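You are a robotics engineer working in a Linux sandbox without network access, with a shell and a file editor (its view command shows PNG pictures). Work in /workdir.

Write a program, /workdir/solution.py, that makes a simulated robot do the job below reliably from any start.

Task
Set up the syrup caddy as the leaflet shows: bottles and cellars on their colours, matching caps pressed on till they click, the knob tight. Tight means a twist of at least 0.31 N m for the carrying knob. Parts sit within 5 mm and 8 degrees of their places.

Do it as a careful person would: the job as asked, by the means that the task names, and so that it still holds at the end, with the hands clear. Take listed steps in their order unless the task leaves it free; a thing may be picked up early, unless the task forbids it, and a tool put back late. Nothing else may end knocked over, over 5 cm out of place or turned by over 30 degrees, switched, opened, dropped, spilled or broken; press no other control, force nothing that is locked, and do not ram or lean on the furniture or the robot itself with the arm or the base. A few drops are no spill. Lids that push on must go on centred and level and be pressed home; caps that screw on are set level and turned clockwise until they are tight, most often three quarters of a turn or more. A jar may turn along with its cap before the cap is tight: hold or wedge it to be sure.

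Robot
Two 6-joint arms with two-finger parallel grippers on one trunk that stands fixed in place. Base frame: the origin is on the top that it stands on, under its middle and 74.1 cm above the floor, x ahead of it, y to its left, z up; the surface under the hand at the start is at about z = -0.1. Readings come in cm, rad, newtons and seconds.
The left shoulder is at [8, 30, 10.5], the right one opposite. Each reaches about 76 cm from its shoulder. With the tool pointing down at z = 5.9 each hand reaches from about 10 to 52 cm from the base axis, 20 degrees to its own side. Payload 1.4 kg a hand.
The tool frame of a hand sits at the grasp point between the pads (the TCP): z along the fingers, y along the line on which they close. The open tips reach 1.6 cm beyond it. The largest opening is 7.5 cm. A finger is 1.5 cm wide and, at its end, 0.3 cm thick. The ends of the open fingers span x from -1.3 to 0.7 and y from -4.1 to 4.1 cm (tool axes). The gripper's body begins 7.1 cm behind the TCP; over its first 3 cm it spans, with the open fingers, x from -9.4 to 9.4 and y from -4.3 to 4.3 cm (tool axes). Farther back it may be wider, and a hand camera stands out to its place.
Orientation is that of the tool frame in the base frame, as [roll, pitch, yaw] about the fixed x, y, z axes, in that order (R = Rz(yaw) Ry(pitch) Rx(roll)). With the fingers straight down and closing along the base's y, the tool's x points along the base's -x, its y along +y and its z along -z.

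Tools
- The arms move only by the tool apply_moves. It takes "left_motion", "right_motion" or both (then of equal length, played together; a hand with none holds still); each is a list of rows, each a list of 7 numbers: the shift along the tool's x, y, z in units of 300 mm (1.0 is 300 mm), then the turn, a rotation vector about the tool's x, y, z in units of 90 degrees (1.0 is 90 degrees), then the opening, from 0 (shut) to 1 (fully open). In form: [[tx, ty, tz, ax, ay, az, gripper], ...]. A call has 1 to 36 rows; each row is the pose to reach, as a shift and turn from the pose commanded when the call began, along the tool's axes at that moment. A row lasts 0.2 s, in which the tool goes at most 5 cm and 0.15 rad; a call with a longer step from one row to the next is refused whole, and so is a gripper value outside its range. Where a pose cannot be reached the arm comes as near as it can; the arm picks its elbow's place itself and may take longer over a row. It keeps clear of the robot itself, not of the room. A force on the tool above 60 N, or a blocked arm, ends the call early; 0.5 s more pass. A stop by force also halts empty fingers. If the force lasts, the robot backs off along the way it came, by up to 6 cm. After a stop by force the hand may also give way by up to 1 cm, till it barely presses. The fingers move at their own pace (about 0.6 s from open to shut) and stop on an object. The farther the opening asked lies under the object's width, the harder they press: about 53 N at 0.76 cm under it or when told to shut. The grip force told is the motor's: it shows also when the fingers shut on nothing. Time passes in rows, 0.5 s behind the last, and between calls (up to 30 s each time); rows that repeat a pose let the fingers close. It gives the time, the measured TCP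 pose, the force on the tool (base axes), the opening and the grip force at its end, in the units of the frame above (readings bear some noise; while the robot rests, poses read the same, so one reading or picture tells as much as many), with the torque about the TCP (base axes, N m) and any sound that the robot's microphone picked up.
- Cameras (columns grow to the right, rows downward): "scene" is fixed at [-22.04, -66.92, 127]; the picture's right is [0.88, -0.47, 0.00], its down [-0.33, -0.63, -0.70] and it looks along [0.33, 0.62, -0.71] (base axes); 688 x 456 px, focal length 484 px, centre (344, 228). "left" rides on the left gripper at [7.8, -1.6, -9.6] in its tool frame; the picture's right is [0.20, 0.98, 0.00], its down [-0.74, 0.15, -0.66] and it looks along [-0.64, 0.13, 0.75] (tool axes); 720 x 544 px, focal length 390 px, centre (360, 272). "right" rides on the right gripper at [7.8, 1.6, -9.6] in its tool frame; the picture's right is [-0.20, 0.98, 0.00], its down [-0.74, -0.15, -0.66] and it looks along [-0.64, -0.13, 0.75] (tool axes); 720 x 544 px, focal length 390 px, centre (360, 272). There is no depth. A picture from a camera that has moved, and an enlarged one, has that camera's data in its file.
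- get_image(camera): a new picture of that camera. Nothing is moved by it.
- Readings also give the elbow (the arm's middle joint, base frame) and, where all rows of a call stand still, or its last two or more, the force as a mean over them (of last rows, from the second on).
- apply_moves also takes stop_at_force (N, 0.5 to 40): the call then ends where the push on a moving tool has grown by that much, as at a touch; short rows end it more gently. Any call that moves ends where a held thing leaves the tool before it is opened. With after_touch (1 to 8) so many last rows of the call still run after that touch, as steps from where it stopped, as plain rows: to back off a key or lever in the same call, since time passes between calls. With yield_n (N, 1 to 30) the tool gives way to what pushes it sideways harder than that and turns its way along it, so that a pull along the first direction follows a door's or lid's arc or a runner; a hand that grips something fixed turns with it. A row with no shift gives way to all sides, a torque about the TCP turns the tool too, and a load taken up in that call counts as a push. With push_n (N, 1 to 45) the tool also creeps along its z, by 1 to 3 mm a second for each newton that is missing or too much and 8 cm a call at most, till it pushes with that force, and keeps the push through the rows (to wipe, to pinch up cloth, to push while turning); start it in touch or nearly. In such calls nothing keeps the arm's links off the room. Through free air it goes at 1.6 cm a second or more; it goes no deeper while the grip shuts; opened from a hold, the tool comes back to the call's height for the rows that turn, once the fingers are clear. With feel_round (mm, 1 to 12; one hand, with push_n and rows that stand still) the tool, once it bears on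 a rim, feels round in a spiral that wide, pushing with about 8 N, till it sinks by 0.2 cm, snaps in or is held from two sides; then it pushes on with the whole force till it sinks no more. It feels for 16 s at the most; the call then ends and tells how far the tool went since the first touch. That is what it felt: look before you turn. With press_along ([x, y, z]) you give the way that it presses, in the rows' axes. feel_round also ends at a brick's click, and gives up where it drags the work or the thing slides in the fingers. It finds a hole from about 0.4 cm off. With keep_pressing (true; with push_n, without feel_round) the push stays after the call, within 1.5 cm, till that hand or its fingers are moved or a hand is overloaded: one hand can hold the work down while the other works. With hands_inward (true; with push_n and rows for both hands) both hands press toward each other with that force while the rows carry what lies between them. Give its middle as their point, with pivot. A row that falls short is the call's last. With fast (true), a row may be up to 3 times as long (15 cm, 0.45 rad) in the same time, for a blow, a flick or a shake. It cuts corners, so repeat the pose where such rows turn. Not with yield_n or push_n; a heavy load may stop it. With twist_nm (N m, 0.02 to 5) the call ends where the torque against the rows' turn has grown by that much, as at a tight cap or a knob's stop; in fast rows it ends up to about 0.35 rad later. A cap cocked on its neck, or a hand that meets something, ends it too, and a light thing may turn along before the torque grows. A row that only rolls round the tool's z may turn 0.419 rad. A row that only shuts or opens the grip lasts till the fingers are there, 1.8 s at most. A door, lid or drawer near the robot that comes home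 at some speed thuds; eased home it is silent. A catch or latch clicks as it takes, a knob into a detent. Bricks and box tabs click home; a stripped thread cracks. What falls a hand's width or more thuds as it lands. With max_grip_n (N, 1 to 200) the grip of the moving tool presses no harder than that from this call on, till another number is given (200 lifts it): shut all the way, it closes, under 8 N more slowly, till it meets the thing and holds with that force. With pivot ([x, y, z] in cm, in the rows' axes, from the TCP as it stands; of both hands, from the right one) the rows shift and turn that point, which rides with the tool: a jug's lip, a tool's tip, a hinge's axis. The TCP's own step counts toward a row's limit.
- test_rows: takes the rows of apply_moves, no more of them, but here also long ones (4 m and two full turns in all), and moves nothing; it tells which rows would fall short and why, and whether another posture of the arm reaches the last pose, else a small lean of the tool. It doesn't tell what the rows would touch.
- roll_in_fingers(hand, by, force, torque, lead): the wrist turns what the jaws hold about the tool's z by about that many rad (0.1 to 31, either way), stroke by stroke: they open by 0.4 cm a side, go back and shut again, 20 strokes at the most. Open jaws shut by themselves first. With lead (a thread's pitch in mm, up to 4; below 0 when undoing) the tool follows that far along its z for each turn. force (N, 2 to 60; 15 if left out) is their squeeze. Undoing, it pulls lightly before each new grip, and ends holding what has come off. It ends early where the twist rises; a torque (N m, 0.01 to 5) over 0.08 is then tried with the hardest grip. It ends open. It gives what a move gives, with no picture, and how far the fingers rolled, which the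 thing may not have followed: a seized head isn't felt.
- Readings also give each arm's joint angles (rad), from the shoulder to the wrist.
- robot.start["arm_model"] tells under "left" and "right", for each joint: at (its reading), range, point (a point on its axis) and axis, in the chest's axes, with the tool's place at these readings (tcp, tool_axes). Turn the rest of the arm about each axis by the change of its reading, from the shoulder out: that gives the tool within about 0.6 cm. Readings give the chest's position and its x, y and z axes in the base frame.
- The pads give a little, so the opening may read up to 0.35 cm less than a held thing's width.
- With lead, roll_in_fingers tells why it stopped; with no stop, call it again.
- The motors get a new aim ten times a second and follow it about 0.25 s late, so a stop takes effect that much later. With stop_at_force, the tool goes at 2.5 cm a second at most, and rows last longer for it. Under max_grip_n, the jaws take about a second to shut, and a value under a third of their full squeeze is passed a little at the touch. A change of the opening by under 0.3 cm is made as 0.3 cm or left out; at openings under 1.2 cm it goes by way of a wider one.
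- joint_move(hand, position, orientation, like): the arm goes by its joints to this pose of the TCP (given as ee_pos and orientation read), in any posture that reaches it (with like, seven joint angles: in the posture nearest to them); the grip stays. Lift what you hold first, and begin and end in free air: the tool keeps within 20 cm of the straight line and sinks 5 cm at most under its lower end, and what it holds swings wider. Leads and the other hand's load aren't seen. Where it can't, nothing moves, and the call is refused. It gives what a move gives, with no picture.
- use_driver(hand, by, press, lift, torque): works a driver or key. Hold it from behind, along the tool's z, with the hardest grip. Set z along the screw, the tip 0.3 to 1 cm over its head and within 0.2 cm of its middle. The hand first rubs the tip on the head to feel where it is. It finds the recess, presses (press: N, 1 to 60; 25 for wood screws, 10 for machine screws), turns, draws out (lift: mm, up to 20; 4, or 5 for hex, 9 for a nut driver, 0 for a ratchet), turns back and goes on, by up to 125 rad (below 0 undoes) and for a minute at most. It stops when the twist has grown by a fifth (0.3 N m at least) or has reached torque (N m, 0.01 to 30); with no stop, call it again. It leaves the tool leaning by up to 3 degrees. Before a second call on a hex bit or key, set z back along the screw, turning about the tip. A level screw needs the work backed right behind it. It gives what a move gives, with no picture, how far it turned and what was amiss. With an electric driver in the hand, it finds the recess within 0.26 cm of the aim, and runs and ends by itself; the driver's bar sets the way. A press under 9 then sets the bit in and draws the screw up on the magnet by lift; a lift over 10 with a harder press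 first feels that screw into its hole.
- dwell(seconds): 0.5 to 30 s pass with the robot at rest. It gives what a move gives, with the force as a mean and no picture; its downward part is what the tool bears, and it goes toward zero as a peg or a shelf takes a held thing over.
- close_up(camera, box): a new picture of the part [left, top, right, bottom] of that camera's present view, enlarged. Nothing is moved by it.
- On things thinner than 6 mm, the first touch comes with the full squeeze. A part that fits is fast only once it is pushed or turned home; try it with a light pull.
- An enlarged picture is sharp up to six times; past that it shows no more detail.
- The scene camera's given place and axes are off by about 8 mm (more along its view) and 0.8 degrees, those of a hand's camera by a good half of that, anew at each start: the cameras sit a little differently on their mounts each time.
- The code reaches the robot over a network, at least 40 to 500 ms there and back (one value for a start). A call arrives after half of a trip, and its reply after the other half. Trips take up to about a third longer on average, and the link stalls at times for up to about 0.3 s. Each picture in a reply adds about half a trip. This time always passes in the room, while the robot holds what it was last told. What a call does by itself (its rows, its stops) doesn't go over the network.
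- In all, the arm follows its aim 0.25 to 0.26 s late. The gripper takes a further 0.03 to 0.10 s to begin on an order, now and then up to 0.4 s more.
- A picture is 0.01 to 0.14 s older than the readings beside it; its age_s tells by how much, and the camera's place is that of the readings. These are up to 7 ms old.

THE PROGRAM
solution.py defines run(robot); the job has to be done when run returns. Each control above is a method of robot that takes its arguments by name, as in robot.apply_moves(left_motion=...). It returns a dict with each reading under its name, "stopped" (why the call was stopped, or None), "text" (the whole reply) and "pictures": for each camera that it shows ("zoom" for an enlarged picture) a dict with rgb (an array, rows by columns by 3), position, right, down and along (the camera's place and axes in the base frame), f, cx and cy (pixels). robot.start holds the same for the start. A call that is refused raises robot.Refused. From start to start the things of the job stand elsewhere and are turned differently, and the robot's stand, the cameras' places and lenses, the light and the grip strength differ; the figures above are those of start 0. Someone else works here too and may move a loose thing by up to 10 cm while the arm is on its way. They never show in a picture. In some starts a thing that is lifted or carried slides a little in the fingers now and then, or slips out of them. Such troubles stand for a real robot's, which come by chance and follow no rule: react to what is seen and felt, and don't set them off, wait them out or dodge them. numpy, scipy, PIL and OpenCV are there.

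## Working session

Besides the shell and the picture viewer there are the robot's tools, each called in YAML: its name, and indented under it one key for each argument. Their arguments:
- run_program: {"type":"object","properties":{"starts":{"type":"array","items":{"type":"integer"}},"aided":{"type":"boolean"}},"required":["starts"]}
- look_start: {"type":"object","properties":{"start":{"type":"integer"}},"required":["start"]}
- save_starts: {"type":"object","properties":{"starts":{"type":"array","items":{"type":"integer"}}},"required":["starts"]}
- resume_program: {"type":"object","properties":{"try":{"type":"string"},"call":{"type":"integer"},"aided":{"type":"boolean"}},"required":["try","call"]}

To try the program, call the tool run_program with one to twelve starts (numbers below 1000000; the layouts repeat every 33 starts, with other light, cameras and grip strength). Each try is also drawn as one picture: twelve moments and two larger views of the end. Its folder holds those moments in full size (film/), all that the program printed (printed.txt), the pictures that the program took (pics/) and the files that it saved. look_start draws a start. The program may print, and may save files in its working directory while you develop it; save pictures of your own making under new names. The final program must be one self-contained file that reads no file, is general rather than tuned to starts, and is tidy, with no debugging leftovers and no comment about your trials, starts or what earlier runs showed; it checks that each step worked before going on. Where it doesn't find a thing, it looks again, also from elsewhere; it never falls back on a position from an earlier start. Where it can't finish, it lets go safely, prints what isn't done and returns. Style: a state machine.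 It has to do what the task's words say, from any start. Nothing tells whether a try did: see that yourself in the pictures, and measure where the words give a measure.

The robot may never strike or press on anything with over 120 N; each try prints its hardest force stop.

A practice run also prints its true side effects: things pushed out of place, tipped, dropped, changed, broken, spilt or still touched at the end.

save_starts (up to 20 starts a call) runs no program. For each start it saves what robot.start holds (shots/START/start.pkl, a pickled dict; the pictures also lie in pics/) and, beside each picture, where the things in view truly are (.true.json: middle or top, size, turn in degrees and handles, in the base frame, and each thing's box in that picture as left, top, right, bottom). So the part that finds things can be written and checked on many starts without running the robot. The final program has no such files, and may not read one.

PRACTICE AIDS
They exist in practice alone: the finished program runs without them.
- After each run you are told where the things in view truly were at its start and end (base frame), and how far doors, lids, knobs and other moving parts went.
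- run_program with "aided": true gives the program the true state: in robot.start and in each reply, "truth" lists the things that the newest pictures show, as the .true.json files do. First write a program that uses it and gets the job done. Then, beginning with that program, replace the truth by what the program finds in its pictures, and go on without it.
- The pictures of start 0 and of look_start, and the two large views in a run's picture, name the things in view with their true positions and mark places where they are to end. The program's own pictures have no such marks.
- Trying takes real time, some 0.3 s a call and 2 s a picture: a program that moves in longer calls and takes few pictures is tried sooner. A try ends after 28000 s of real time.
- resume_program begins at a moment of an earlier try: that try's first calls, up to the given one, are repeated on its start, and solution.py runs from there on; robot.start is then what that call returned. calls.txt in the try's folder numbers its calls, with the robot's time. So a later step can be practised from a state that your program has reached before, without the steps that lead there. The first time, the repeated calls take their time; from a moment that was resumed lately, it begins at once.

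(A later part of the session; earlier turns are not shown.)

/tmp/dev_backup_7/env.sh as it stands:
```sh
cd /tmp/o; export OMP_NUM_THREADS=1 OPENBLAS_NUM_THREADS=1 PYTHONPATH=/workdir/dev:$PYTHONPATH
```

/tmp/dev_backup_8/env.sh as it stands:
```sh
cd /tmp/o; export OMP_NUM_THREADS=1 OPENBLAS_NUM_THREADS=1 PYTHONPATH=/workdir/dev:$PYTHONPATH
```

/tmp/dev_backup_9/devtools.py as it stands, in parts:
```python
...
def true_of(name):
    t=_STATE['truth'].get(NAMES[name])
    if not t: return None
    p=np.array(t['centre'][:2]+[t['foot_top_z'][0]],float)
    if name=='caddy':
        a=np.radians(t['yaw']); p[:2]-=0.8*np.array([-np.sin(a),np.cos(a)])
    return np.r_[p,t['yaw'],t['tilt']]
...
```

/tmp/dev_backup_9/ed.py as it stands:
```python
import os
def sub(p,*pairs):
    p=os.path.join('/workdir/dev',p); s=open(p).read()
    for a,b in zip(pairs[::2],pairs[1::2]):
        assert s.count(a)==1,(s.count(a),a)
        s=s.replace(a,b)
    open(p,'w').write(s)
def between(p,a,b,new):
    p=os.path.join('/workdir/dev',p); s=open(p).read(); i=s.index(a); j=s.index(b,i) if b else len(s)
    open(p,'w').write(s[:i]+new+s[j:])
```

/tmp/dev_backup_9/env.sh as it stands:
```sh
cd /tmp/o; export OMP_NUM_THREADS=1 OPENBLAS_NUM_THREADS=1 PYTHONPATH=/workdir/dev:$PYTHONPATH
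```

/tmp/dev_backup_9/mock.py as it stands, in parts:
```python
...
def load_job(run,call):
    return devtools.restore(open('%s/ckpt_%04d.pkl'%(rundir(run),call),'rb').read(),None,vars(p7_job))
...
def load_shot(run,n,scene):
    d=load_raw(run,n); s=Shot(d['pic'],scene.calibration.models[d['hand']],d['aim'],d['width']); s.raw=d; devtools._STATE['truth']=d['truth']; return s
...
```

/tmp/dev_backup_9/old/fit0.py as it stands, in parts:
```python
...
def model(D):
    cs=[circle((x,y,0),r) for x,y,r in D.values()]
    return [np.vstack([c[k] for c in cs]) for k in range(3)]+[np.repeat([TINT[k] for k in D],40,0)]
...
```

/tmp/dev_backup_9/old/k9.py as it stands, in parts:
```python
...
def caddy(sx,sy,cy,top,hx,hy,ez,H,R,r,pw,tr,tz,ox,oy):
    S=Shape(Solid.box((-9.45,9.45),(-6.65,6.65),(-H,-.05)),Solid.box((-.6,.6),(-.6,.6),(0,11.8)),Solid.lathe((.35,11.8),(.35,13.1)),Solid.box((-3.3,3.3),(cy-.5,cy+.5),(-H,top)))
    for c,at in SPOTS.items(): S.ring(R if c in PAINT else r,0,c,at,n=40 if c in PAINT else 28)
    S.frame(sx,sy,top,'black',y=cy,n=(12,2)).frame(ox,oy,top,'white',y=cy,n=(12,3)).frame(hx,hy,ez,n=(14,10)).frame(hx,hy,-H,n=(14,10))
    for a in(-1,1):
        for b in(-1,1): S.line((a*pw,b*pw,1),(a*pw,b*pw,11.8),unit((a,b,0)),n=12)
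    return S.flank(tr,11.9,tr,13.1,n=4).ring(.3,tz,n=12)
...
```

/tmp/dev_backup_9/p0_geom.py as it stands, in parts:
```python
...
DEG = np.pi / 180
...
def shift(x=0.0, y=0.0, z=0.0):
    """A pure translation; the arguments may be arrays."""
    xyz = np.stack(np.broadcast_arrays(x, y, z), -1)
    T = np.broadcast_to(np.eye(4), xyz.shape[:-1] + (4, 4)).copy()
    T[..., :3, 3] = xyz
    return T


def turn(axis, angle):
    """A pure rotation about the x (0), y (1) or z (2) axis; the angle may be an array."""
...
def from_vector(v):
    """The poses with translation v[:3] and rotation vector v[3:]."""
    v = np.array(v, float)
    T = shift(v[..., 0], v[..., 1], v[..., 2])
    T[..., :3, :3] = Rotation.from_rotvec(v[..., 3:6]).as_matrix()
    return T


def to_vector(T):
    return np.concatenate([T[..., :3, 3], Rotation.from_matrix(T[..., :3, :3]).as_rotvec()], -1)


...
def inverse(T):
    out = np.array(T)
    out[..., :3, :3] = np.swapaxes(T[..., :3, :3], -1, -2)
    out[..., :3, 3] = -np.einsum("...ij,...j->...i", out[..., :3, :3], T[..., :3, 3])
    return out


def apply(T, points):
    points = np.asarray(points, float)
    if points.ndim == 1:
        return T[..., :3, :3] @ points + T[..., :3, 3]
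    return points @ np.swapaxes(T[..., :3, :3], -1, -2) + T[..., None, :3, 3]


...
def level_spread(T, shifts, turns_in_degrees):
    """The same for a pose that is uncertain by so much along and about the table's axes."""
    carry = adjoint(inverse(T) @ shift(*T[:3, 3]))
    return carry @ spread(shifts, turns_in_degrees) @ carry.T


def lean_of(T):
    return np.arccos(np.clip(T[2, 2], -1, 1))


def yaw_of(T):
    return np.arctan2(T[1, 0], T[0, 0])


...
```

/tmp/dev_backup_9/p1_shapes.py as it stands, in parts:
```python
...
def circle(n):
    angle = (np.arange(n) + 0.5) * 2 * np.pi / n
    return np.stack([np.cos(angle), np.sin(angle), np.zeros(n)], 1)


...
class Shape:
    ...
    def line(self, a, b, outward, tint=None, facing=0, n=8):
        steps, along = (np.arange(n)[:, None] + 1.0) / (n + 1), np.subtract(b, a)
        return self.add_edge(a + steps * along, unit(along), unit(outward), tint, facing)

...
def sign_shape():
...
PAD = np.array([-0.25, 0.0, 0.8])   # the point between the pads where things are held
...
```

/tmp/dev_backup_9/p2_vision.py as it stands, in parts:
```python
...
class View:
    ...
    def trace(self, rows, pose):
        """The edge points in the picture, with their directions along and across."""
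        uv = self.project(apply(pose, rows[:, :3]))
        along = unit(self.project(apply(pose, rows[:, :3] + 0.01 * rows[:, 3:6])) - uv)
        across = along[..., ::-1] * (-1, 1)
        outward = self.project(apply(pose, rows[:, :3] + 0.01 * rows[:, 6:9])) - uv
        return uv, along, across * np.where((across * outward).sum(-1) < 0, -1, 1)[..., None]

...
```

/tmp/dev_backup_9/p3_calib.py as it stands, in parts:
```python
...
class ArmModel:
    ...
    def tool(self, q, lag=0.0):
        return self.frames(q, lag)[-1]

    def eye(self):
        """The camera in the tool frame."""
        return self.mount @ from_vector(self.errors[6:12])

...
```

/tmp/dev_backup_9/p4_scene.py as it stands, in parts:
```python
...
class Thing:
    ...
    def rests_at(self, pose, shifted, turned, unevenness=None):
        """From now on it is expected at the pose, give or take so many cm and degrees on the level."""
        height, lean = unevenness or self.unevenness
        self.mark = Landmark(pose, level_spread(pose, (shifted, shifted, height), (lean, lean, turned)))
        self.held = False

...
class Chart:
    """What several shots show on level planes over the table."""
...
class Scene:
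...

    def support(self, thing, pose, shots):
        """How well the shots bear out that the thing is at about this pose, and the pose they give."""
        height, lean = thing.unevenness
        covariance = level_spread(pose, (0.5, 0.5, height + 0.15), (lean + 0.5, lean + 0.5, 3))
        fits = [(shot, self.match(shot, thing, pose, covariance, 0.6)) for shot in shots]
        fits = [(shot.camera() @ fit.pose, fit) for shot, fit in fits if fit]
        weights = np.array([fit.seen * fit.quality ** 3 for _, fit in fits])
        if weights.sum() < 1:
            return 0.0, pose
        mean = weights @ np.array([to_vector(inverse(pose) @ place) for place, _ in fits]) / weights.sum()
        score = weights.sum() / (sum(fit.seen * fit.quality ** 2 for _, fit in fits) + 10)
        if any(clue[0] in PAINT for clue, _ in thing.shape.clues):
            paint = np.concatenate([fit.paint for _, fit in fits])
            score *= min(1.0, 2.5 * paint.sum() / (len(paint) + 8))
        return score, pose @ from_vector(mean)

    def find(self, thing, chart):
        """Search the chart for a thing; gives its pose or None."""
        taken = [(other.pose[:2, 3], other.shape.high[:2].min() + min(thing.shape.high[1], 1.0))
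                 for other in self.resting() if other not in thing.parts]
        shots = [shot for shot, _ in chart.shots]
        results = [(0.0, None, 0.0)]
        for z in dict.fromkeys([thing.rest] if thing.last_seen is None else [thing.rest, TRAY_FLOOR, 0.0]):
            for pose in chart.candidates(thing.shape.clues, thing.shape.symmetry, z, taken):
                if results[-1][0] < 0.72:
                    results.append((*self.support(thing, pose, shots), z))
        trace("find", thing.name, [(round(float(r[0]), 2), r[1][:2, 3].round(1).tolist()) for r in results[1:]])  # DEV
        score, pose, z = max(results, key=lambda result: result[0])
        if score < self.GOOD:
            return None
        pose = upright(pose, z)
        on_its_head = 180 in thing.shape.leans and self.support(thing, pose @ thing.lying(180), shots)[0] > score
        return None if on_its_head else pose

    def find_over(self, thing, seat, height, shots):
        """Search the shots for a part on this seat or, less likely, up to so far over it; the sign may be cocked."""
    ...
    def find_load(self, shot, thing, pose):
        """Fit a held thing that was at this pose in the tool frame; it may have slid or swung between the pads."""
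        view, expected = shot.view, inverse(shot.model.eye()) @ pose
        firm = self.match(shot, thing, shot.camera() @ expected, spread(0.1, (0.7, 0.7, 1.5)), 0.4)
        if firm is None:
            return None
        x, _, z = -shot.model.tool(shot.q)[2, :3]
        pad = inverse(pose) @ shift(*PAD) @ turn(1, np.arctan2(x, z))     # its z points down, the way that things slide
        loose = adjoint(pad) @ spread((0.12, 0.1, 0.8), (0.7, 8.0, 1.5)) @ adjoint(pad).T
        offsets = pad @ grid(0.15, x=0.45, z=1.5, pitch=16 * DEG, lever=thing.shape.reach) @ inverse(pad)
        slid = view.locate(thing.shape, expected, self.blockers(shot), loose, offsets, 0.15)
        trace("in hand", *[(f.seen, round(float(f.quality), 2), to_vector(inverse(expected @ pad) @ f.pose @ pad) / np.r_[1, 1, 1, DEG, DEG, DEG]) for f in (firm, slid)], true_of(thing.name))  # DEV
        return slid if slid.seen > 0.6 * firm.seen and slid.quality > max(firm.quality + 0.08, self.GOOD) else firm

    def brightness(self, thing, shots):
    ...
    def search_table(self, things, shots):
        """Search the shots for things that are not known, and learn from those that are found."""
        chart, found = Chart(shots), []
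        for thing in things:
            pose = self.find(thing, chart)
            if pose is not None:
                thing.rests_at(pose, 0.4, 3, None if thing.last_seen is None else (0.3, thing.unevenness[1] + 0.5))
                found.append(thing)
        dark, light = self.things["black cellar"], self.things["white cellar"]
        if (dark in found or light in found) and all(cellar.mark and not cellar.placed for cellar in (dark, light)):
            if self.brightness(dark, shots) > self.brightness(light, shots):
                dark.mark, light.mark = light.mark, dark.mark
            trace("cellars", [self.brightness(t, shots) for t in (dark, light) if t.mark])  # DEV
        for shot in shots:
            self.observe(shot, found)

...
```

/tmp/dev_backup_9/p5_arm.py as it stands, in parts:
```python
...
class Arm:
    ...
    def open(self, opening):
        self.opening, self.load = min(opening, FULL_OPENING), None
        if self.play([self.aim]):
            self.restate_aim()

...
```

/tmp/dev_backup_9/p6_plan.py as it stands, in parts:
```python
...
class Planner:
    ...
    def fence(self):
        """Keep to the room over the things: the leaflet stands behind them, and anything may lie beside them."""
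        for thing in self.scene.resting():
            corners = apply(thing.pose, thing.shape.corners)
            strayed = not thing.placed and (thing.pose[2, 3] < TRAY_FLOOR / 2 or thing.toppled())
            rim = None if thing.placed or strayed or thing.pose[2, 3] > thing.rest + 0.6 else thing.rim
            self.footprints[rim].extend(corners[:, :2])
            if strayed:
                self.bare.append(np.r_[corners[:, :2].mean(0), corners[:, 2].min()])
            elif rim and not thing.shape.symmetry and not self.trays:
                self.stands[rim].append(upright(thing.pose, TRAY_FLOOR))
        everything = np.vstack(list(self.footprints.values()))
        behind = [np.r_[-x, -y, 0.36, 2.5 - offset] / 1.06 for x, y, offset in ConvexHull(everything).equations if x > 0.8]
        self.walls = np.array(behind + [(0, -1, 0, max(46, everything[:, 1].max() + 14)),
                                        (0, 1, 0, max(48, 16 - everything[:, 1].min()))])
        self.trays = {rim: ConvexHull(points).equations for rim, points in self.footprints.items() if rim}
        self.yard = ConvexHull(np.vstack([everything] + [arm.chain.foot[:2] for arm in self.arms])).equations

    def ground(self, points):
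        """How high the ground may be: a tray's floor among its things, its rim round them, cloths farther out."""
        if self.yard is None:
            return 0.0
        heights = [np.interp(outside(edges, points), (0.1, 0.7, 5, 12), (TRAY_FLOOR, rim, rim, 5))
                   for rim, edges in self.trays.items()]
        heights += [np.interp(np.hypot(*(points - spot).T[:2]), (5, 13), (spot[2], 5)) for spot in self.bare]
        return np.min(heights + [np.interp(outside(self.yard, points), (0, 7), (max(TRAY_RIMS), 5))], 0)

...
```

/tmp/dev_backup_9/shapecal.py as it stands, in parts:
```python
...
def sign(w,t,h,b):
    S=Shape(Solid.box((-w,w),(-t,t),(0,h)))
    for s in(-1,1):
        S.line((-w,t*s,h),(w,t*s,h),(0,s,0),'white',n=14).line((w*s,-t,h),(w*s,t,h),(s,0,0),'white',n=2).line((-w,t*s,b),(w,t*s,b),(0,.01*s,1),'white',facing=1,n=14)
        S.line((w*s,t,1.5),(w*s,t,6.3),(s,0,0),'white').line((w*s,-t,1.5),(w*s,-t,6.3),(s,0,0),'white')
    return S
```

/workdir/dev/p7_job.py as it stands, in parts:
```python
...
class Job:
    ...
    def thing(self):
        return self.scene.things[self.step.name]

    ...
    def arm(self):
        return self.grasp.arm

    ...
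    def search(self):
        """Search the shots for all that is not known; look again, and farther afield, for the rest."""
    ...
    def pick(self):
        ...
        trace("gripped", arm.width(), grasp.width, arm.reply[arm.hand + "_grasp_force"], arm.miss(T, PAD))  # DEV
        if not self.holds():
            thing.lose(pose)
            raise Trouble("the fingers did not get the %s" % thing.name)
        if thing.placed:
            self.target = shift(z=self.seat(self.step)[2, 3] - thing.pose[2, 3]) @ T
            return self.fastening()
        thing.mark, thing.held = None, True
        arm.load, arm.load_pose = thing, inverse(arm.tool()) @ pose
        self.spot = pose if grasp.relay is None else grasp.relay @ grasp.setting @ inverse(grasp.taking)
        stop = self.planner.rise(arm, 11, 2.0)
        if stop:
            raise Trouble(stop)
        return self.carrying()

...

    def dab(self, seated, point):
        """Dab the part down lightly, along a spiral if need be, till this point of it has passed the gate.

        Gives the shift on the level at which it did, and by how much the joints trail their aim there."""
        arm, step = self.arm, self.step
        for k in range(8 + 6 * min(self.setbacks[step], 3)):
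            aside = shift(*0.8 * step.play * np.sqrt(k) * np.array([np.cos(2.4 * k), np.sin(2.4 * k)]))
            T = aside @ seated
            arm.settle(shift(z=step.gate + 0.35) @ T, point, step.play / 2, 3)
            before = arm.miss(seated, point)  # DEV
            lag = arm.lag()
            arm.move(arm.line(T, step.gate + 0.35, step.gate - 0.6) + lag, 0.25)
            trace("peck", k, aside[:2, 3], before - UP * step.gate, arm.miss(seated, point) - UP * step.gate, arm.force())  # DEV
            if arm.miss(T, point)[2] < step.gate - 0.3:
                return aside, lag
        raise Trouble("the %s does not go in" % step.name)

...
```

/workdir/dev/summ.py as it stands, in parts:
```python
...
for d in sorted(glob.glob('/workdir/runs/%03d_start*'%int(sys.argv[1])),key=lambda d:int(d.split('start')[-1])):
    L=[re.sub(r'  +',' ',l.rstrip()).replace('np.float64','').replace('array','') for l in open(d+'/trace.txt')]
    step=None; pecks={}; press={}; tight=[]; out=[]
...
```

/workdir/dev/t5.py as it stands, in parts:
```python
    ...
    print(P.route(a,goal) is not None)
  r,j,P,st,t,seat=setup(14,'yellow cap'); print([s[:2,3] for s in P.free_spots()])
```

View /tmp/o/v1.png

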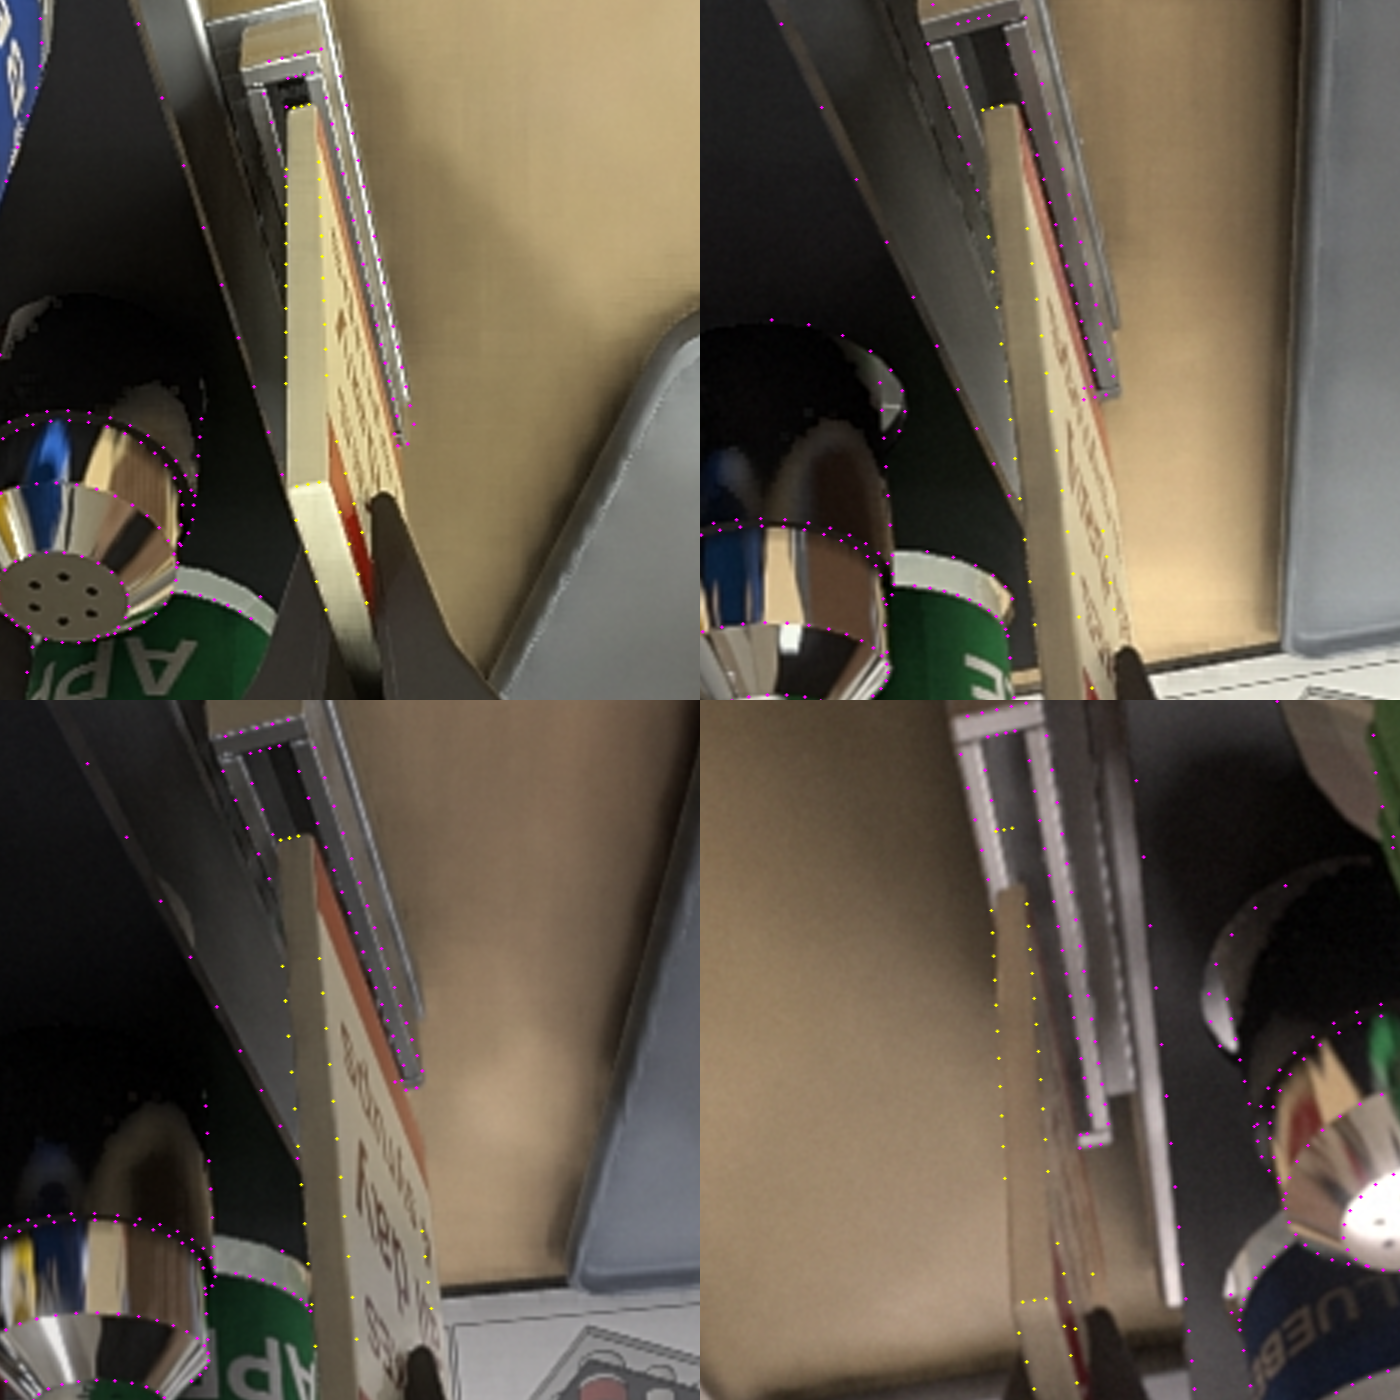

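```bash
. /workdir/dev/env.sh; cat > st3.py <<'E'
import re,glob,collections
import numpy as np
S=collections.defaultdict(list)
for f in sorted(glob.glob('/workdir/runs/0[345]?_start*/trace.txt')):
    if f.split('/')[3][:3] not in('037','041','046','050'): continue
    for blk in re.split(r'===== pick ',open(f).read())[1:]:
        name=blk.split('\n')[0]; m=re.search(r'rank (\d)',blk)
        if not m or 'peck' not in blk: continue
        S[name.split()[-1] if 'spacer' not in name else name,m[1]].append((blk.count('] peck'),blk.count('TROUBLE'),blk.count('] press')))
for k,v in sorted(S.items()):
    v=np.array(v); print(k,len(v),'pecks mean %.1f max %d'%(v[:,0].mean(),v[:,0].max()),'troubles',(v[:,1]>0).sum(),'press %.1f max %d'%(v[:,2].mean(),v[:,2].max()))
print(sorted(x[0] for x in S['sign','0']))
E
python st3.py
cat > sg2.py <<'E'
from mock import *
import re,sys
builtins.trace=lambda *a:None
data=[]
for R in (41,46,50):
  for d in sorted(glob.glob('/workdir/runs/%03d_start*'%R)):
    n=d.split('start')[-1]; txt=open(d+'/trace.txt').read(); run='%s:%s'%(R,n)
    m=re.search(r'\[(\d+)\|[^\]]*\] ===== line_up sign.*?shot (\d+)',txt,re.S)
    if not m: continue
    job,_=load_job(run,int(m[1])); S=job.scene; arm=job.arm; shot=load_shot(run,int(m[2]),S); th=job.thing; P=arm.load_pose
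    out=[]
    for dbl in (0,1):
        th.shape=sign_shape()
        if dbl:
            for s in (-1,1):
                th.shape.line((2.98 * s, -0.2, 7.5), (2.98 * s, 0.2, 7.5), (s, 0, 0), n=2)
                th.shape.line((2.98 * s, -0.2, 0), (2.98 * s, 0.2, 0), (s, 0, 0), facing=1, n=2)
                th.shape.line((-3,.2*s,0),(3,.2*s,0),(0,.01*s,-1),facing=1,n=6)
        o=[]
        for pert in (np.eye(4),turn(1,6*DEG),turn(1,-6*DEG),shift(z=-.5)):
            P2=shift(*PAD)@pert@shift(*-PAD)@P
            f=S.find_load(shot,th,P2); e=to_vector(inverse(P)@arm.model.eye()@f.pose)
            o.append('%3.1f/%.2f'%(np.hypot(e[0],e[2]),f.quality))
        out.append(' '.join(o))
    print(n,*out,sep=' | ',flush=True)
E
python sg2.py
```

```text
('bottle', '0') 158 pecks mean 1.3 max 17 troubles 2 press 0.0 max 0
('bottle', '1') 22 pecks mean 1.8 max 17 troubles 4 press 0.0 max 0
('cap', '0') 156 pecks mean 1.1 max 5 troubles 1 press 3.0 max 12
('cap', '1') 23 pecks mean 1.1 max 2 troubles 0 press 2.9 max 5
('cellar', '0') 70 pecks mean 1.0 max 2 troubles 0 press 0.0 max 0
('cellar', '1') 22 pecks mean 1.0 max 1 troubles 0 press 0.0 max 0
('knob', '0') 45 pecks mean 1.0 max 2 troubles 2 press 0.0 max 0
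('long spacer', '0') 45 pecks mean 1.0 max 1 troubles 0 press 0.0 max 0
('plate', '0') 46 pecks mean 1.0 max 2 troubles 0 press 0.0 max 0
('short spacer', '0') 36 pecks mean 1.0 max 2 troubles 1 press 0.0 max 0
('short spacer', '1') 12 pecks mean 1.0 max 1 troubles 0 press 0.0 max 0
('sign', '0') 38 pecks mean 3.5 max 19 troubles 5 press 0.0 max 0
('sign', '1') 5 pecks mean 3.6 max 9 troubles 2 press 0.0 max 0
[1, 1, 1, 1, 1, 1, 1, 1, 1, 1, 1, 1, 1, 1, 1, 1, 1, 2, 2, 3, 3, 3, 3, 3, 3, 3, 3, 3, 4, 4, 5, 6, 6, 7, 9, 10, 16, 19]
132 | 0.1/1.00 0.8/0.93 0.1/1.00 0.4/1.00 | 0.1/1.00 0.1/1.00 0.1/1.00 0.4/0.98
133 | 0.2/0.66 0.3/0.70 0.7/0.73 0.3/0.70 | 0.2/0.71 0.3/0.73 0.7/0.73 0.3/0.74
134 | 0.0/0.87 0.5/0.93 0.5/0.90 0.3/0.83 | 0.0/0.84 0.8/0.85 0.1/0.84 0.3/0.81
137 | 1.1/0.90 0.9/0.97 0.6/0.85 0.7/0.97 | 0.8/0.98 0.9/0.98 0.8/0.96 0.7/0.96
140 | 0.0/0.84 0.1/0.86 0.1/0.86 0.1/0.87 | 0.1/0.85 0.1/0.89 0.1/0.87 0.1/0.88
143 | 0.1/0.92 0.1/0.92 0.1/0.92 0.1/0.90 | 0.1/0.94 0.1/0.94 0.1/0.94 0.1/0.88
145 | 0.1/0.85 0.7/0.83 0.4/0.85 0.4/0.85 | 0.1/0.84 0.6/0.75 0.4/0.82 0.4/0.80
147 | 0.1/0.81 0.8/0.80 0.6/0.51 0.3/0.78 | 0.1/0.87 0.5/0.62 0.6/0.51 0.3/0.86
148 | 0.2/0.95 0.2/0.92 0.2/0.95 0.3/0.89 | 0.2/0.91 0.2/0.85 0.2/0.94 0.3/0.89
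151 | 0.1/0.82 0.5/0.68 0.2/0.78 0.4/0.75 | 0.1/0.80 0.2/0.82 0.1/0.82 0.4/0.82
169 | 0.1/1.00 0.1/1.00 0.1/1.00 0.4/1.00 | 0.1/0.96 0.2/0.90 0.1/0.86 0.4/0.79
170 | 0.2/0.97 0.2/0.97 0.2/0.97 0.2/0.95 | 0.2/0.96 0.2/0.88 0.2/0.88 0.4/0.84
171 | 0.1/0.89 0.6/0.85 0.6/0.87 0.4/0.84 | 0.1/0.85 0.2/0.83 0.6/0.84 0.4/0.80
172 | 0.0/0.90 0.9/0.86 0.0/0.90 0.4/0.85 | 0.0/0.88 0.8/0.90 0.8/0.90 0.4/0.88
174 | 0.3/0.84 0.3/0.84 0.5/0.82 0.5/0.77 | 0.5/0.88 0.5/0.88 0.5/0.88 0.5/0.84
175 | 0.1/0.88 0.2/0.90 0.2/0.90 0.1/0.90 | 0.1/0.88 0.2/0.88 0.2/0.88 0.1/0.88
177 | 0.0/0.76 0.7/0.72 0.7/0.73 0.5/0.82 | 0.0/0.75 0.5/0.82 0.0/0.75 0.4/0.72
179 | 0.0/0.90 0.7/0.81 0.7/0.82 0.4/0.88 | 0.0/0.86 0.1/0.86 0.1/0.86 0.4/0.80
182 | 0.1/0.92 0.1/0.90 0.7/0.84 0.1/0.92 | 0.1/0.88 0.5/0.86 0.5/0.84 0.5/0.86
183 | 0.1/0.68 0.3/0.73 0.3/0.71 0.3/0.73 | 0.1/0.72 0.2/0.76 0.1/0.72 0.1/0.72
184 | 0.1/0.90 0.2/0.89 0.2/0.90 0.1/0.90 | 0.1/0.88 0.2/0.90 0.2/0.90 0.1/0.88
198 | 0.0/0.97 0.1/0.97 0.1/0.97 0.4/0.97 | 0.0/0.96 0.1/0.98 0.1/1.00 0.4/0.96
199 | 0.1/0.79 0.7/0.63 0.1/0.76 0.2/0.74 | 0.1/0.80 0.6/0.63 0.4/0.70 0.2/0.71
200 | 0.0/0.87 0.0/0.84 0.0/0.84 1.1/0.79 | 0.0/0.79 1.1/0.85 1.1/0.83 1.1/0.81
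203 | 0.0/0.85 0.7/0.77 0.0/0.85 0.4/0.85 | 0.0/0.86 0.1/0.86 0.0/0.86 0.4/0.80
206 | 0.1/0.73 0.9/0.72 0.7/0.70 0.3/0.68 | 0.1/0.79 0.7/0.77 0.8/0.72 0.2/0.81
208 | 0.9/0.82 0.9/0.81 0.8/0.84 0.7/0.81 | 0.8/0.82 0.9/0.82 0.8/0.82 0.9/0.80
209 | 0.1/0.92 0.7/0.85 0.1/0.89 0.4/0.85 | 0.1/0.90 0.9/0.87 0.1/0.92 0.2/0.90
211 | 0.7/0.69 0.7/0.62 0.7/0.72 0.4/0.60 | 0.0/0.69 0.7/0.76 0.7/0.71 0.7/0.78
213 | 0.0/0.74 0.0/0.74 0.0/0.74 0.1/0.81 | 0.0/0.74 0.5/0.74 0.0/0.69 0.1/0.69
215 | 0.1/0.82 0.4/0.85 0.4/0.85 0.3/0.82 | 0.1/0.81 0.3/0.84 0.3/0.84 0.3/0.84
216 | 0.1/0.82 0.1/0.76 0.2/0.87 0.1/0.84 | 0.1/0.83 0.2/0.88 0.2/0.85 0.5/0.70
```

```bash
cd /workdir/runs; for d in 0{37,41,46,50}_start*; do sed -n '/line_up sign/,$p' $d/trace.txt | grep "in hand" | head -2 | sed 's/np.float64//g; s/array//g; s/  */ /g' | awk -v d=$d '{t=$(NF-1); if (t+0>=3 || d~/137|208|174/) print d, $0}' | cut -c1-210; done; echo; grep -H "in hand" 0{37,41,46,50}_start*/trace.txt | sed 's/np.float64//g; s/array//g; s/[][(),]/ /g; s/  */ /g' | awk '$14>$6+0.08 && $14>0.55 {print $1,$2,"firm",$5,$6,"slid",$13,$14,"dz",$17,"pitch",$19,"true tilt",$NF}'
```

```text
041_start137 [651|1280|156] in hand (40, 0.7, ([ 0.17, 0.12, 0.13, 0.46, -0.36, -0.22])) (40, 0.9, ([-0.03, 0.01, 1.04, -0.33, 2.07, 0.98])) [21.7 5.6 2.3 5. 1. ]
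041_start137 [654|1285|157] in hand (38, 0.84, ([-0.26, 0.05, -0.09, 0.52, -0.44, -1.58])) (40, 1.0, ([-0.09, 0.01, -0.04, 0.53, -2.45, -0.7 ])) [21.5 5.8 2.9 8. 3. ]
041_start147 [615|1318|123] in hand (42, 0.81, ([ 0.05, -0.22, -0.05, 0.12, 0.58, 0.41])) (35, 0.4, ([-0.04, 0.05, -0.65, -0.5 , -6.81, 0.43])) [ 44. 7.4 3.9 -77. 5. ]
046_start174 [630|1384|179] in hand (38, 0.74, ([-0.01, -0.02, 0.02, 0.41, 0.01, -0.87])) (38, 0.84, ([-0.02, -0.04, 0.2 , 0.12, 2.25, -0.43])) [ 36.4 5.4 2.6 -86. 0. ]
046_start174 [633|1390|180] in hand (38, 0.68, ([-0.01, -0.02, 0. , 0.22, -0.02, 0.55])) (38, 0.68, ([-0.02, -0.02, -0.08, 0.52, -1.45, 0.5 ])) [ 36.3 6.1 2.7 -85. 2. ]
050_start208 [660|1208|143] in hand (41, 0.56, ([ 0.23, 0.1 , 0.14, -0.02, -0.03, 0.2 ])) (38, 0.82, ([-0.13, -0.01, 0.76, 0.65, -3.66, -0.3 ])) [ 27.3 -3.9 1.9 -170. 2. ]
050_start208 [663|1212|145] in hand (41, 0.73, ([ 0.09, -0.03, 0.05, -0.66, 0.82, 0.88])) (40, 0.82, ([-0.03, -0.01, 0.08, -0.61, 2.02, 0.29])) [ 27.2 -3.8 2.4 -170. 2. ]
050_start211 [630|1178|144] in hand (40, 0.62, ([ 0.03, -0.06, 0.06, 0.21, -0.28, 1.37])) (44, 0.61, ([ 0.03, -0.07, 0.57, -0.83, 9.84, 1.55])) [ 39.8 -3.1 3.2 -101. 6. ]

037_start102/trace.txt: 406|764|76 firm 92 0.65 slid 92 0.77 dz -0.28 pitch -0.45 true tilt 1.
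037_start103/trace.txt: 66|186|45 firm 69 0.62 slid 71 0.72 dz -0.55 pitch -4.1 true tilt 1.
037_start103/trace.txt: 459|867|94 firm 93 0.66 slid 93 0.82 dz -0.25 pitch -1.26 true tilt 1.
037_start108/trace.txt: 465|884|93 firm 92 0.76 slid 92 0.85 dz -0.19 pitch -1.05 true tilt 1.
037_start108/trace.txt: 599|1122|134 firm 40 0.85 slid 40 0.93 dz 0.23 pitch 4.76 true tilt 0.
037_start111/trace.txt: 481|941|97 firm 92 0.79 slid 92 0.91 dz -0.21 pitch -1.34 true tilt 0.
037_start113/trace.txt: 430|886|93 firm 92 0.74 slid 92 0.85 dz -0.23 pitch -0.29 true tilt 1.
037_start113/trace.txt: 491|1000|109 firm 86 0.81 slid 84 0.94 dz -0.32 pitch -0.89 true tilt 0.
037_start114/trace.txt: 68|191|45 firm 66 0.68 slid 65 0.78 dz -0.08 pitch 1.79 true tilt 1.
037_start116/trace.txt: 65|186|46 firm 72 0.51 slid 73 0.63 dz -0.64 pitch -3.33 true tilt 1.
037_start116/trace.txt: 478|939|96 firm 93 0.81 slid 93 0.91 dz -0.21 pitch -0.43 true tilt 2.
037_start117/trace.txt: 81|214|48 firm 64 0.39 slid 64 0.56 dz -0.48 pitch -2.83 true tilt 2.
037_start117/trace.txt: 606|1177|143 firm 38 0.71 slid 32 0.97 dz 0.9 pitch 0.11 true tilt 0.
037_start118/trace.txt: 483|1082|95 firm 80 0.81 slid 82 0.91 dz 0. pitch -0.01 true tilt 0.
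037_start118/trace.txt: 626|1386|131 firm 41 0.78 slid 40 0.93 dz 0.8 pitch 1.62 true tilt 1.
041_start133/trace.txt: 464|903|90 firm 95 0.21 slid 95 0.97 dz 1.2 pitch -0.4 true tilt 1.
041_start134/trace.txt: 509|1080|91 firm 92 0.64 slid 92 0.81 dz -0.15 pitch -1.59 true tilt 1.
041_start137/trace.txt: 651|1280|156 firm 40 0.7 slid 40 0.9 dz 1.04 pitch 2.07 true tilt 1.
041_start137/trace.txt: 654|1285|157 firm 38 0.84 slid 40 1.0 dz -0.04 pitch -2.45 true tilt 3.
041_start140/trace.txt: 458|874|76 firm 96 0.43 slid 93 1.0 dz 0.04 pitch -6.5 true tilt 6.
041_start140/trace.txt: 506|998|100 firm 81 0.74 slid 83 0.95 dz 0.25 pitch -1.34 true tilt 0.
041_start142/trace.txt: 466|907|85 firm 93 0.79 slid 93 0.97 dz -0.19 pitch -0.52 true tilt 1.
041_start143/trace.txt: 479|1065|86 firm 93 0.76 slid 93 0.92 dz -0.17 pitch -0.07 true tilt 1.
041_start147/trace.txt: 493|1077|90 firm 92 0.7 slid 92 0.87 dz -0.15 pitch -1.74 true tilt 0.
041_start148/trace.txt: 64|176|39 firm 72 0.46 slid 70 0.57 dz -0.58 pitch -5.45 true tilt 0.
041_start150/trace.txt: 193|472|110 firm 40 0.53 slid 40 0.65 dz 0.09 pitch -3.45 true tilt 123.
041_start150/trace.txt: 227|598|126 firm 41 0.59 slid 40 0.72 dz 0.1 pitch -3.06 true tilt 126.
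041_start151/trace.txt: 466|920|83 firm 86 0.7 slid 93 0.86 dz -0.21 pitch -1.08 true tilt 0.
046_start169/trace.txt: 71|210|68 firm 74 0.49 slid 70 0.59 dz -0.31 pitch -3.04 true tilt 1.
046_start174/trace.txt: 510|1136|139 firm 92 0.65 slid 91 0.95 dz -0.19 pitch -0.86 true tilt 1.
046_start174/trace.txt: 630|1384|179 firm 38 0.74 slid 38 0.84 dz 0.2 pitch 2.25 true tilt 0.
046_start175/trace.txt: 89|247|73 firm 203 0.42 slid 206 0.91 dz 0.34 pitch -0.3 true tilt 0.
046_start175/trace.txt: 491|987|126 firm 92 0.66 slid 93 0.87 dz -0.18 pitch -0.51 true tilt 2.
046_start179/trace.txt: 153|382|120 firm 36 0.49 slid 38 0.89 dz -0.28 pitch -0.95 true tilt 1.
046_start179/trace.txt: 174|413|125 firm 78 0.53 slid 81 0.63 dz -0.25 pitch -1.71 true tilt 1.
046_start179/trace.txt: 542|1048|168 firm 89 0.82 slid 90 0.95 dz -0.16 pitch -1.59 true tilt 2.
046_start184/trace.txt: 84|234|67 firm 204 0.27 slid 209 0.87 dz 0.44 pitch -0.27 true tilt 0.
046_start184/trace.txt: 484|1035|122 firm 92 0.68 slid 92 0.97 dz -0.23 pitch -1. true tilt 1.
050_start198/trace.txt: 471|856|84 firm 95 0.48 slid 94 0.84 dz 0.37 pitch -0.31 true tilt 0.
050_start199/trace.txt: 146|319|70 firm 86 0.65 slid 86 0.74 dz 0. pitch 0.96 true tilt 1.
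050_start200/trace.txt: 617|1287|132 firm 37 0.78 slid 39 0.87 dz 0.02 pitch 0.21 true tilt 0.
050_start203/trace.txt: 503|949|115 firm 91 0.7 slid 91 0.79 dz -0.18 pitch -1.14 true tilt 1.
050_start206/trace.txt: 97|261|56 firm 190 0.34 slid 192 0.91 dz 0.48 pitch -0.74 true tilt 0.
050_start206/trace.txt: 719|1442|247 firm 38 0.74 slid 39 0.85 dz 0.04 pitch -0.45 true tilt 1.
050_start208/trace.txt: 660|1208|143 firm 41 0.56 slid 38 0.82 dz 0.76 pitch -3.66 true tilt 2.
050_start208/trace.txt: 663|1212|145 firm 41 0.73 slid 40 0.82 dz 0.08 pitch 2.02 true tilt 2.
050_start211/trace.txt: 497|936|105 firm 92 0.64 slid 91 0.76 dz -0.16 pitch -1.04 true tilt 1.
050_start211/trace.txt: 662|1266|170 firm 39 0.64 slid 42 0.74 dz 0.36 pitch 5.6 true tilt 5.
050_start213/trace.txt: 70|190|49 firm 67 0.64 slid 68 0.74 dz -0.06 pitch 1.27 true tilt 1.
050_start214/trace.txt: 502|1074|95 firm 96 0.65 slid 95 1.01 dz 0.22 pitch -1.88 true tilt 1.
050_start216/trace.txt: 482|875|86 firm 72 0.12 slid 68 0.88 dz -0.14 pitch 14.83 true tilt 16.
```

```bash
cd /workdir/dev; python - <<'E'
from ed import *
sub('p4_scene.py',
'''        return slid if slid.seen > 0.6 * firm.seen and slid.quality > max(firm.quality + 0.08, self.GOOD) else firm
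''','''        better = slid.quality > max(firm.quality + max(0.08, 5 / firm.seen), self.GOOD)
        return slid if better and slid.seen > 0.6 * firm.seen else firm
''',
'''    def support(self, thing, pose, shots):
        """How well the shots bear out that the thing is at about this pose, and the pose they give."""
        height, lean = thing.unevenness
        covariance = level_spread(pose, (0.5, 0.5, height + 0.15), (lean + 0.5, lean + 0.5, 3))
''','''    def support(self, thing, pose, shots, sway=0.5):
        """How well the shots bear out that the thing is at about this pose, and the pose they give."""
        height, lean = thing.unevenness
        covariance = level_spread(pose, (0.5, 0.5, height + 0.15), (lean + sway, lean + sway, 3))
''',
'''    def find(self, thing, chart):
''','''    def support_askew(self, thing, pose, shots):
        """The same for a part that has come down near this pose with one side on something, such as a tray's rim."""
        middle = shift(*apply(pose, thing.shape.middle))
        leans = from_vector(np.c_[np.zeros((6, 3)), 13 * DEG * circle(6)])
        results = [self.support(thing, start, shots, 5) for start in middle @ leans @ inverse(middle) @ pose]
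        _, pose = self.support(thing, max(results, key=lambda result: result[0])[1], shots, 3)
        return self.support(thing, pose, shots)

    def find(self, thing, chart):
''',
'''        score, pose, z = max(results, key=lambda result: result[0])
        if score < self.GOOD:
''','''        score, pose, z = max(results, key=lambda result: result[0])
        if thing.last_seen is not None and 0.25 < score < 0.72:
            rival, askew = self.support_askew(thing, pose, shots)
            trace("askew", rival, askew[:3, 3], lean_of(askew) / DEG, true_of(thing.name))  # DEV
            if rival > max(score + 0.15, 0.65):
                return askew
        if score < self.GOOD:
''',
'''                thing.rests_at(pose, 0.4, 3, None if thing.last_seen is None else (0.3, thing.unevenness[1] + 0.5))
''','''                lean = thing.unevenness[1] + 0.5 + 0.15 * lean_of(pose) / DEG
                thing.rests_at(pose, 0.4, 3, None if thing.last_seen is None else (0.3, lean))
''')
sub('p6_plan.py',
'''            rim = None if thing.placed or strayed or thing.pose[2, 3] > thing.rest + 0.6 else thing.rim
''','''            propped = thing.pose[2, 3] > thing.rest + 0.6 or lean_of(thing.pose) > 7 * DEG
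            rim = None if thing.placed or strayed or propped else thing.rim
''',
"(0.1, 0.7, 5, 12)","(0.1, 0.4, 5, 12)")
sub('p7_job.py',
'''        arm.load, arm.load_pose = thing, inverse(arm.tool()) @ pose
''','''        centred = shift(y=-apply(inverse(arm.tool()) @ T, PAD)[1])
        arm.load, arm.load_pose = thing, centred @ inverse(arm.tool()) @ pose
''',
'''    def dab(self, seated, point):
        """Dab the part down lightly, along a spiral if need be, till this point of it has passed the gate.

        Gives the shift on the level at which it did, and by how much the joints trail their aim there."""
        arm, step = self.arm, self.step
        for k in range(8 + 6 * min(self.setbacks[step], 3)):
            aside = shift(*0.8 * step.play * np.sqrt(k) * np.array([np.cos(2.4 * k), np.sin(2.4 * k)]))
            T = aside @ seated
''','''    def asides(self):
        """Shifts on the level at which to feel for the gate: along a spiral or, for the sign, across its slot."""
        k = np.arange(8 + 6 * min(self.setbacks[self.step], 3))
        away, bearing = 0.8 * self.step.play * np.sqrt(k), 2.4 * k
        if self.step.name == "sign":
            away, bearing = 0.095 * ((k + 1) // 2) % 0.33, yaw_of(self.scene.caddy.pose) + (k + 0.5) * np.pi
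        return shift(away * np.cos(bearing), away * np.sin(bearing))

    def dab(self, seated, point):
        """Dab the part down lightly, here and there if need be, till this point of it has passed the gate.

        Gives the shift on the level at which it did, and by how much the joints trail their aim there."""
        arm, step = self.arm, self.step
        for aside in self.asides():
            T = aside @ seated
''',
'trace("peck", k, aside','trace("peck", aside')
E
. env.sh; cat > ask.py <<'E'
from mock import *
import re
txt=open('/workdir/runs/050_start214/trace.txt').read()
job,_=load_job('50:214',676); S=job.scene; th=S.things['yellow cap']
for a in (117,120,124,127,130,133,136):
    shots=[load_shot('50:214',n,S) for n in range(a,a+3)]
    t=time.time(); p=S.find(th,Chart(shots)); print(a,None if p is None else (p[:3,3],p[:3,2]),time.time()-t)
E
python ask.py | cut -c1-170
```

```text
[676|1468|2] find yellow cap [(0.43, [23.2, 41.2]), (0.13, [23.6, 40.4]), (0.0, [24.7, 41.8]), (0.0, [22.5, 39.7]), (0.09, [23.3, 42.0]), (0.0, [21.9, 41.8]), (0.0, [17.2
[676|1468|3] askew 0.86 [23.18 41.29  0.82] 12.18 [ 22.9  40.7   0.2 126.   12. ]
117 (array([23.18, 41.29,  0.82]), array([ 0.04, -0.21,  0.98])) 2.552055597305298
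[676|1468|5] find yellow cap [(0.56, [23.1, 41.1]), (0.1, [23.7, 40.2]), (0.0, [24.7, 41.3]), (0.29, [23.1, 41.0]), (0.0, [23.8, 42.6]), (0.0, [22.5, 48.1]), (0.0, [19.7,
[676|1468|6] askew 0.86 [23.07 41.36  0.81] 12.66 [ 22.9  40.7   0.2 126.   12. ]
120 (array([23.07, 41.36,  0.81]), array([ 0.04, -0.22,  0.98])) 2.626894474029541
[676|1468|8] find yellow cap [(0.34, [23.2, 41.2]), (0.0, [24.0, 39.7]), (0.09, [22.5, 40.6]), (0.0, [24.8, 41.3]), (0.0, [21.8, 41.6]), (0.14, [23.4, 41.6]), (0.0, [17.4
[676|1468|8] askew 0.82 [23.13 41.28  0.83] 12.48 [ 22.9  40.7   0.2 126.   12. ]
124 (array([23.13, 41.28,  0.83]), array([ 0.04, -0.21,  0.98])) 2.821101665496826
[676|1468|10] find yellow cap [(0.47, [23.1, 41.0]), (0.0, [24.0, 39.6]), (0.16, [23.1, 41.4]), (0.0, [24.8, 40.9]), (0.17, [23.0, 41.4]), (0.0, [22.5, 39.6]), (0.0, [23.
[676|1468|11] askew 0.81 [23.12 41.26  0.9 ] 12.39 [ 22.9  40.7   0.2 126.   12. ]
127 (array([23.12, 41.26,  0.9 ]), array([ 0.04, -0.21,  0.98])) 2.3294854164123535
[676|1468|12] find yellow cap [(0.0, [57.8, 13.2]), (0.0, [40.0, -5.8]), (0.0, [55.8, 12.9]), (0.0, [51.0, 26.0]), (0.0, [17.0, 28.0]), (0.0, [36.9, 6.6]), (0.0, [8.8, 29
130 None 1.7670724391937256
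[676|1468|14] find yellow cap [(0.0, [54.9, 2.5]), (0.0, [55.6, -2.6]), (0.0, [34.9, 15.6]), (0.0, [60.2, -2.6]), (0.0, [36.2, 16.3]), (0.0, [59.5, 3.0]), (0.0, [55.1, 1.
133 None 1.179150104522705
[676|1468|16] find yellow cap [(0.37, [23.2, 41.2]), (0.1, [23.5, 40.4]), (0.0, [24.7, 41.3]), (0.0, [22.3, 39.7]), (0.1, [23.3, 41.7]), (0.0, [17.4, 52.7]), (0.17, [22.8
[676|1468|16] askew 0.88 [23.07 41.28  0.93] 12.83 [ 22.9  40.7   0.2 126.   12. ]
136 (array([23.07, 41.28,  0.93]), array([ 0.05, -0.22,  0.98])) 2.7557601928710938
```

```bash
cd /workdir/dev; python build.py dev resume 50:214 676
```

```text
try 050_start214 call 676
2487 lines
```

resume_program:
  try: "050_start214"
  call: 676
  aided: true

```text
start 214: the program ran to its end; ended at 1672 s after 90 calls; force stops 0; side effects: none; picture: runs/051_start214/film.png
truly, at the start (base frame, cm): syrup caddy base middle [26.4, 8.1, 7.2], turned 8.0 degrees; maple syrup bottle middle [42.0, 27.7, 5.2], turned -79.0 degrees; cherry syrup bottle middle [39.3, 41.5, 5.2], turned -79.0 degrees; blueberry syrup bottle middle [40.6, 34.6, 5.2], turned -79.0 degrees; apple syrup bottle middle [29.3, 40.5, 5.2], turned -152.0 degrees; small salt cellar middle [21.2, 34.8, 4.1], turned -79.0 degrees; small pepper cellar middle [24.1, 28.4, 4.1], turned -165.0 degrees; guide plate middle [45.8, -9.8, 2.9], turned -81.0 degrees; short spacer middle [32.4, -12.9, 1.7], turned -135.0 degrees; long spacer middle [37.4, -18.0, 3.4], turned -78.0 degrees; hotcake sign middle [32.5, -23.7, 4.1], turned -78.0 degrees; yellow pour cap middle [22.2, 40.2, 2.0], turned 122.0 degrees; red pour cap middle [29.7, 23.2, 2.0], turned 170.0 degrees; blue pour cap middle [28.9, 32.2, 2.0], turned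 -79.0 degrees; green pour cap middle [34.5, 33.7, 2.0], turned 107.0 degrees; carrying knob middle [42.0, -25.1, 2.3], turned -132.0 degrees
truly, at the end (base frame, cm): syrup caddy base middle [26.5, 8.1, 7.2], turned 6.0 degrees; maple syrup bottle middle [20.9, 3.7, 6.0], turned 155.0 degrees; blueberry syrup bottle middle [20.3, 9.9, 6.0], turned 25.0 degrees; small salt cellar middle [27.1, 3.2, 4.9], turned -111.0 degrees; guide plate middle [26.6, 7.3, 5.4], turned 6.0 degrees; hotcake sign middle [25.7, 14.9, 4.9], turned -174.0 degrees; yellow pour cap middle [20.9, 3.7, 11.2], turned 78.0 degrees; blue pour cap middle [20.3, 9.9, 11.2], turned -118.0 degrees; carrying knob middle [26.6, 7.3, 15.0], turned -26.0 degrees; red napkin middle [21.2, 58.2, 1.4], its own corners [[17.0, 60.3, 0.0], [14.8, 51.0, 1.3], [22.2, 43.8, 0.1], [30.9, 68.1, 0.0]], 37% lying open; teal t-shirt middle [38.7, -41.5, 2.2], its own corners (two of the hem, then the upper outer ends) [[35.4, -37.0, 0.3], [39.3, -41.7, 0.1], [33.3, -45.9, 0.1], [49.1, -34.9, 0.1]], the middle of its top edge [43.0, -45.2, 0.2], 22% lying open; grey drying tray middle [31.8, 32.8, 0.5], turned -79.0 degrees; brown drying tray middle [41.7, -17.1, 0.8], turned -78.0 degrees
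The caddy is set up.
```

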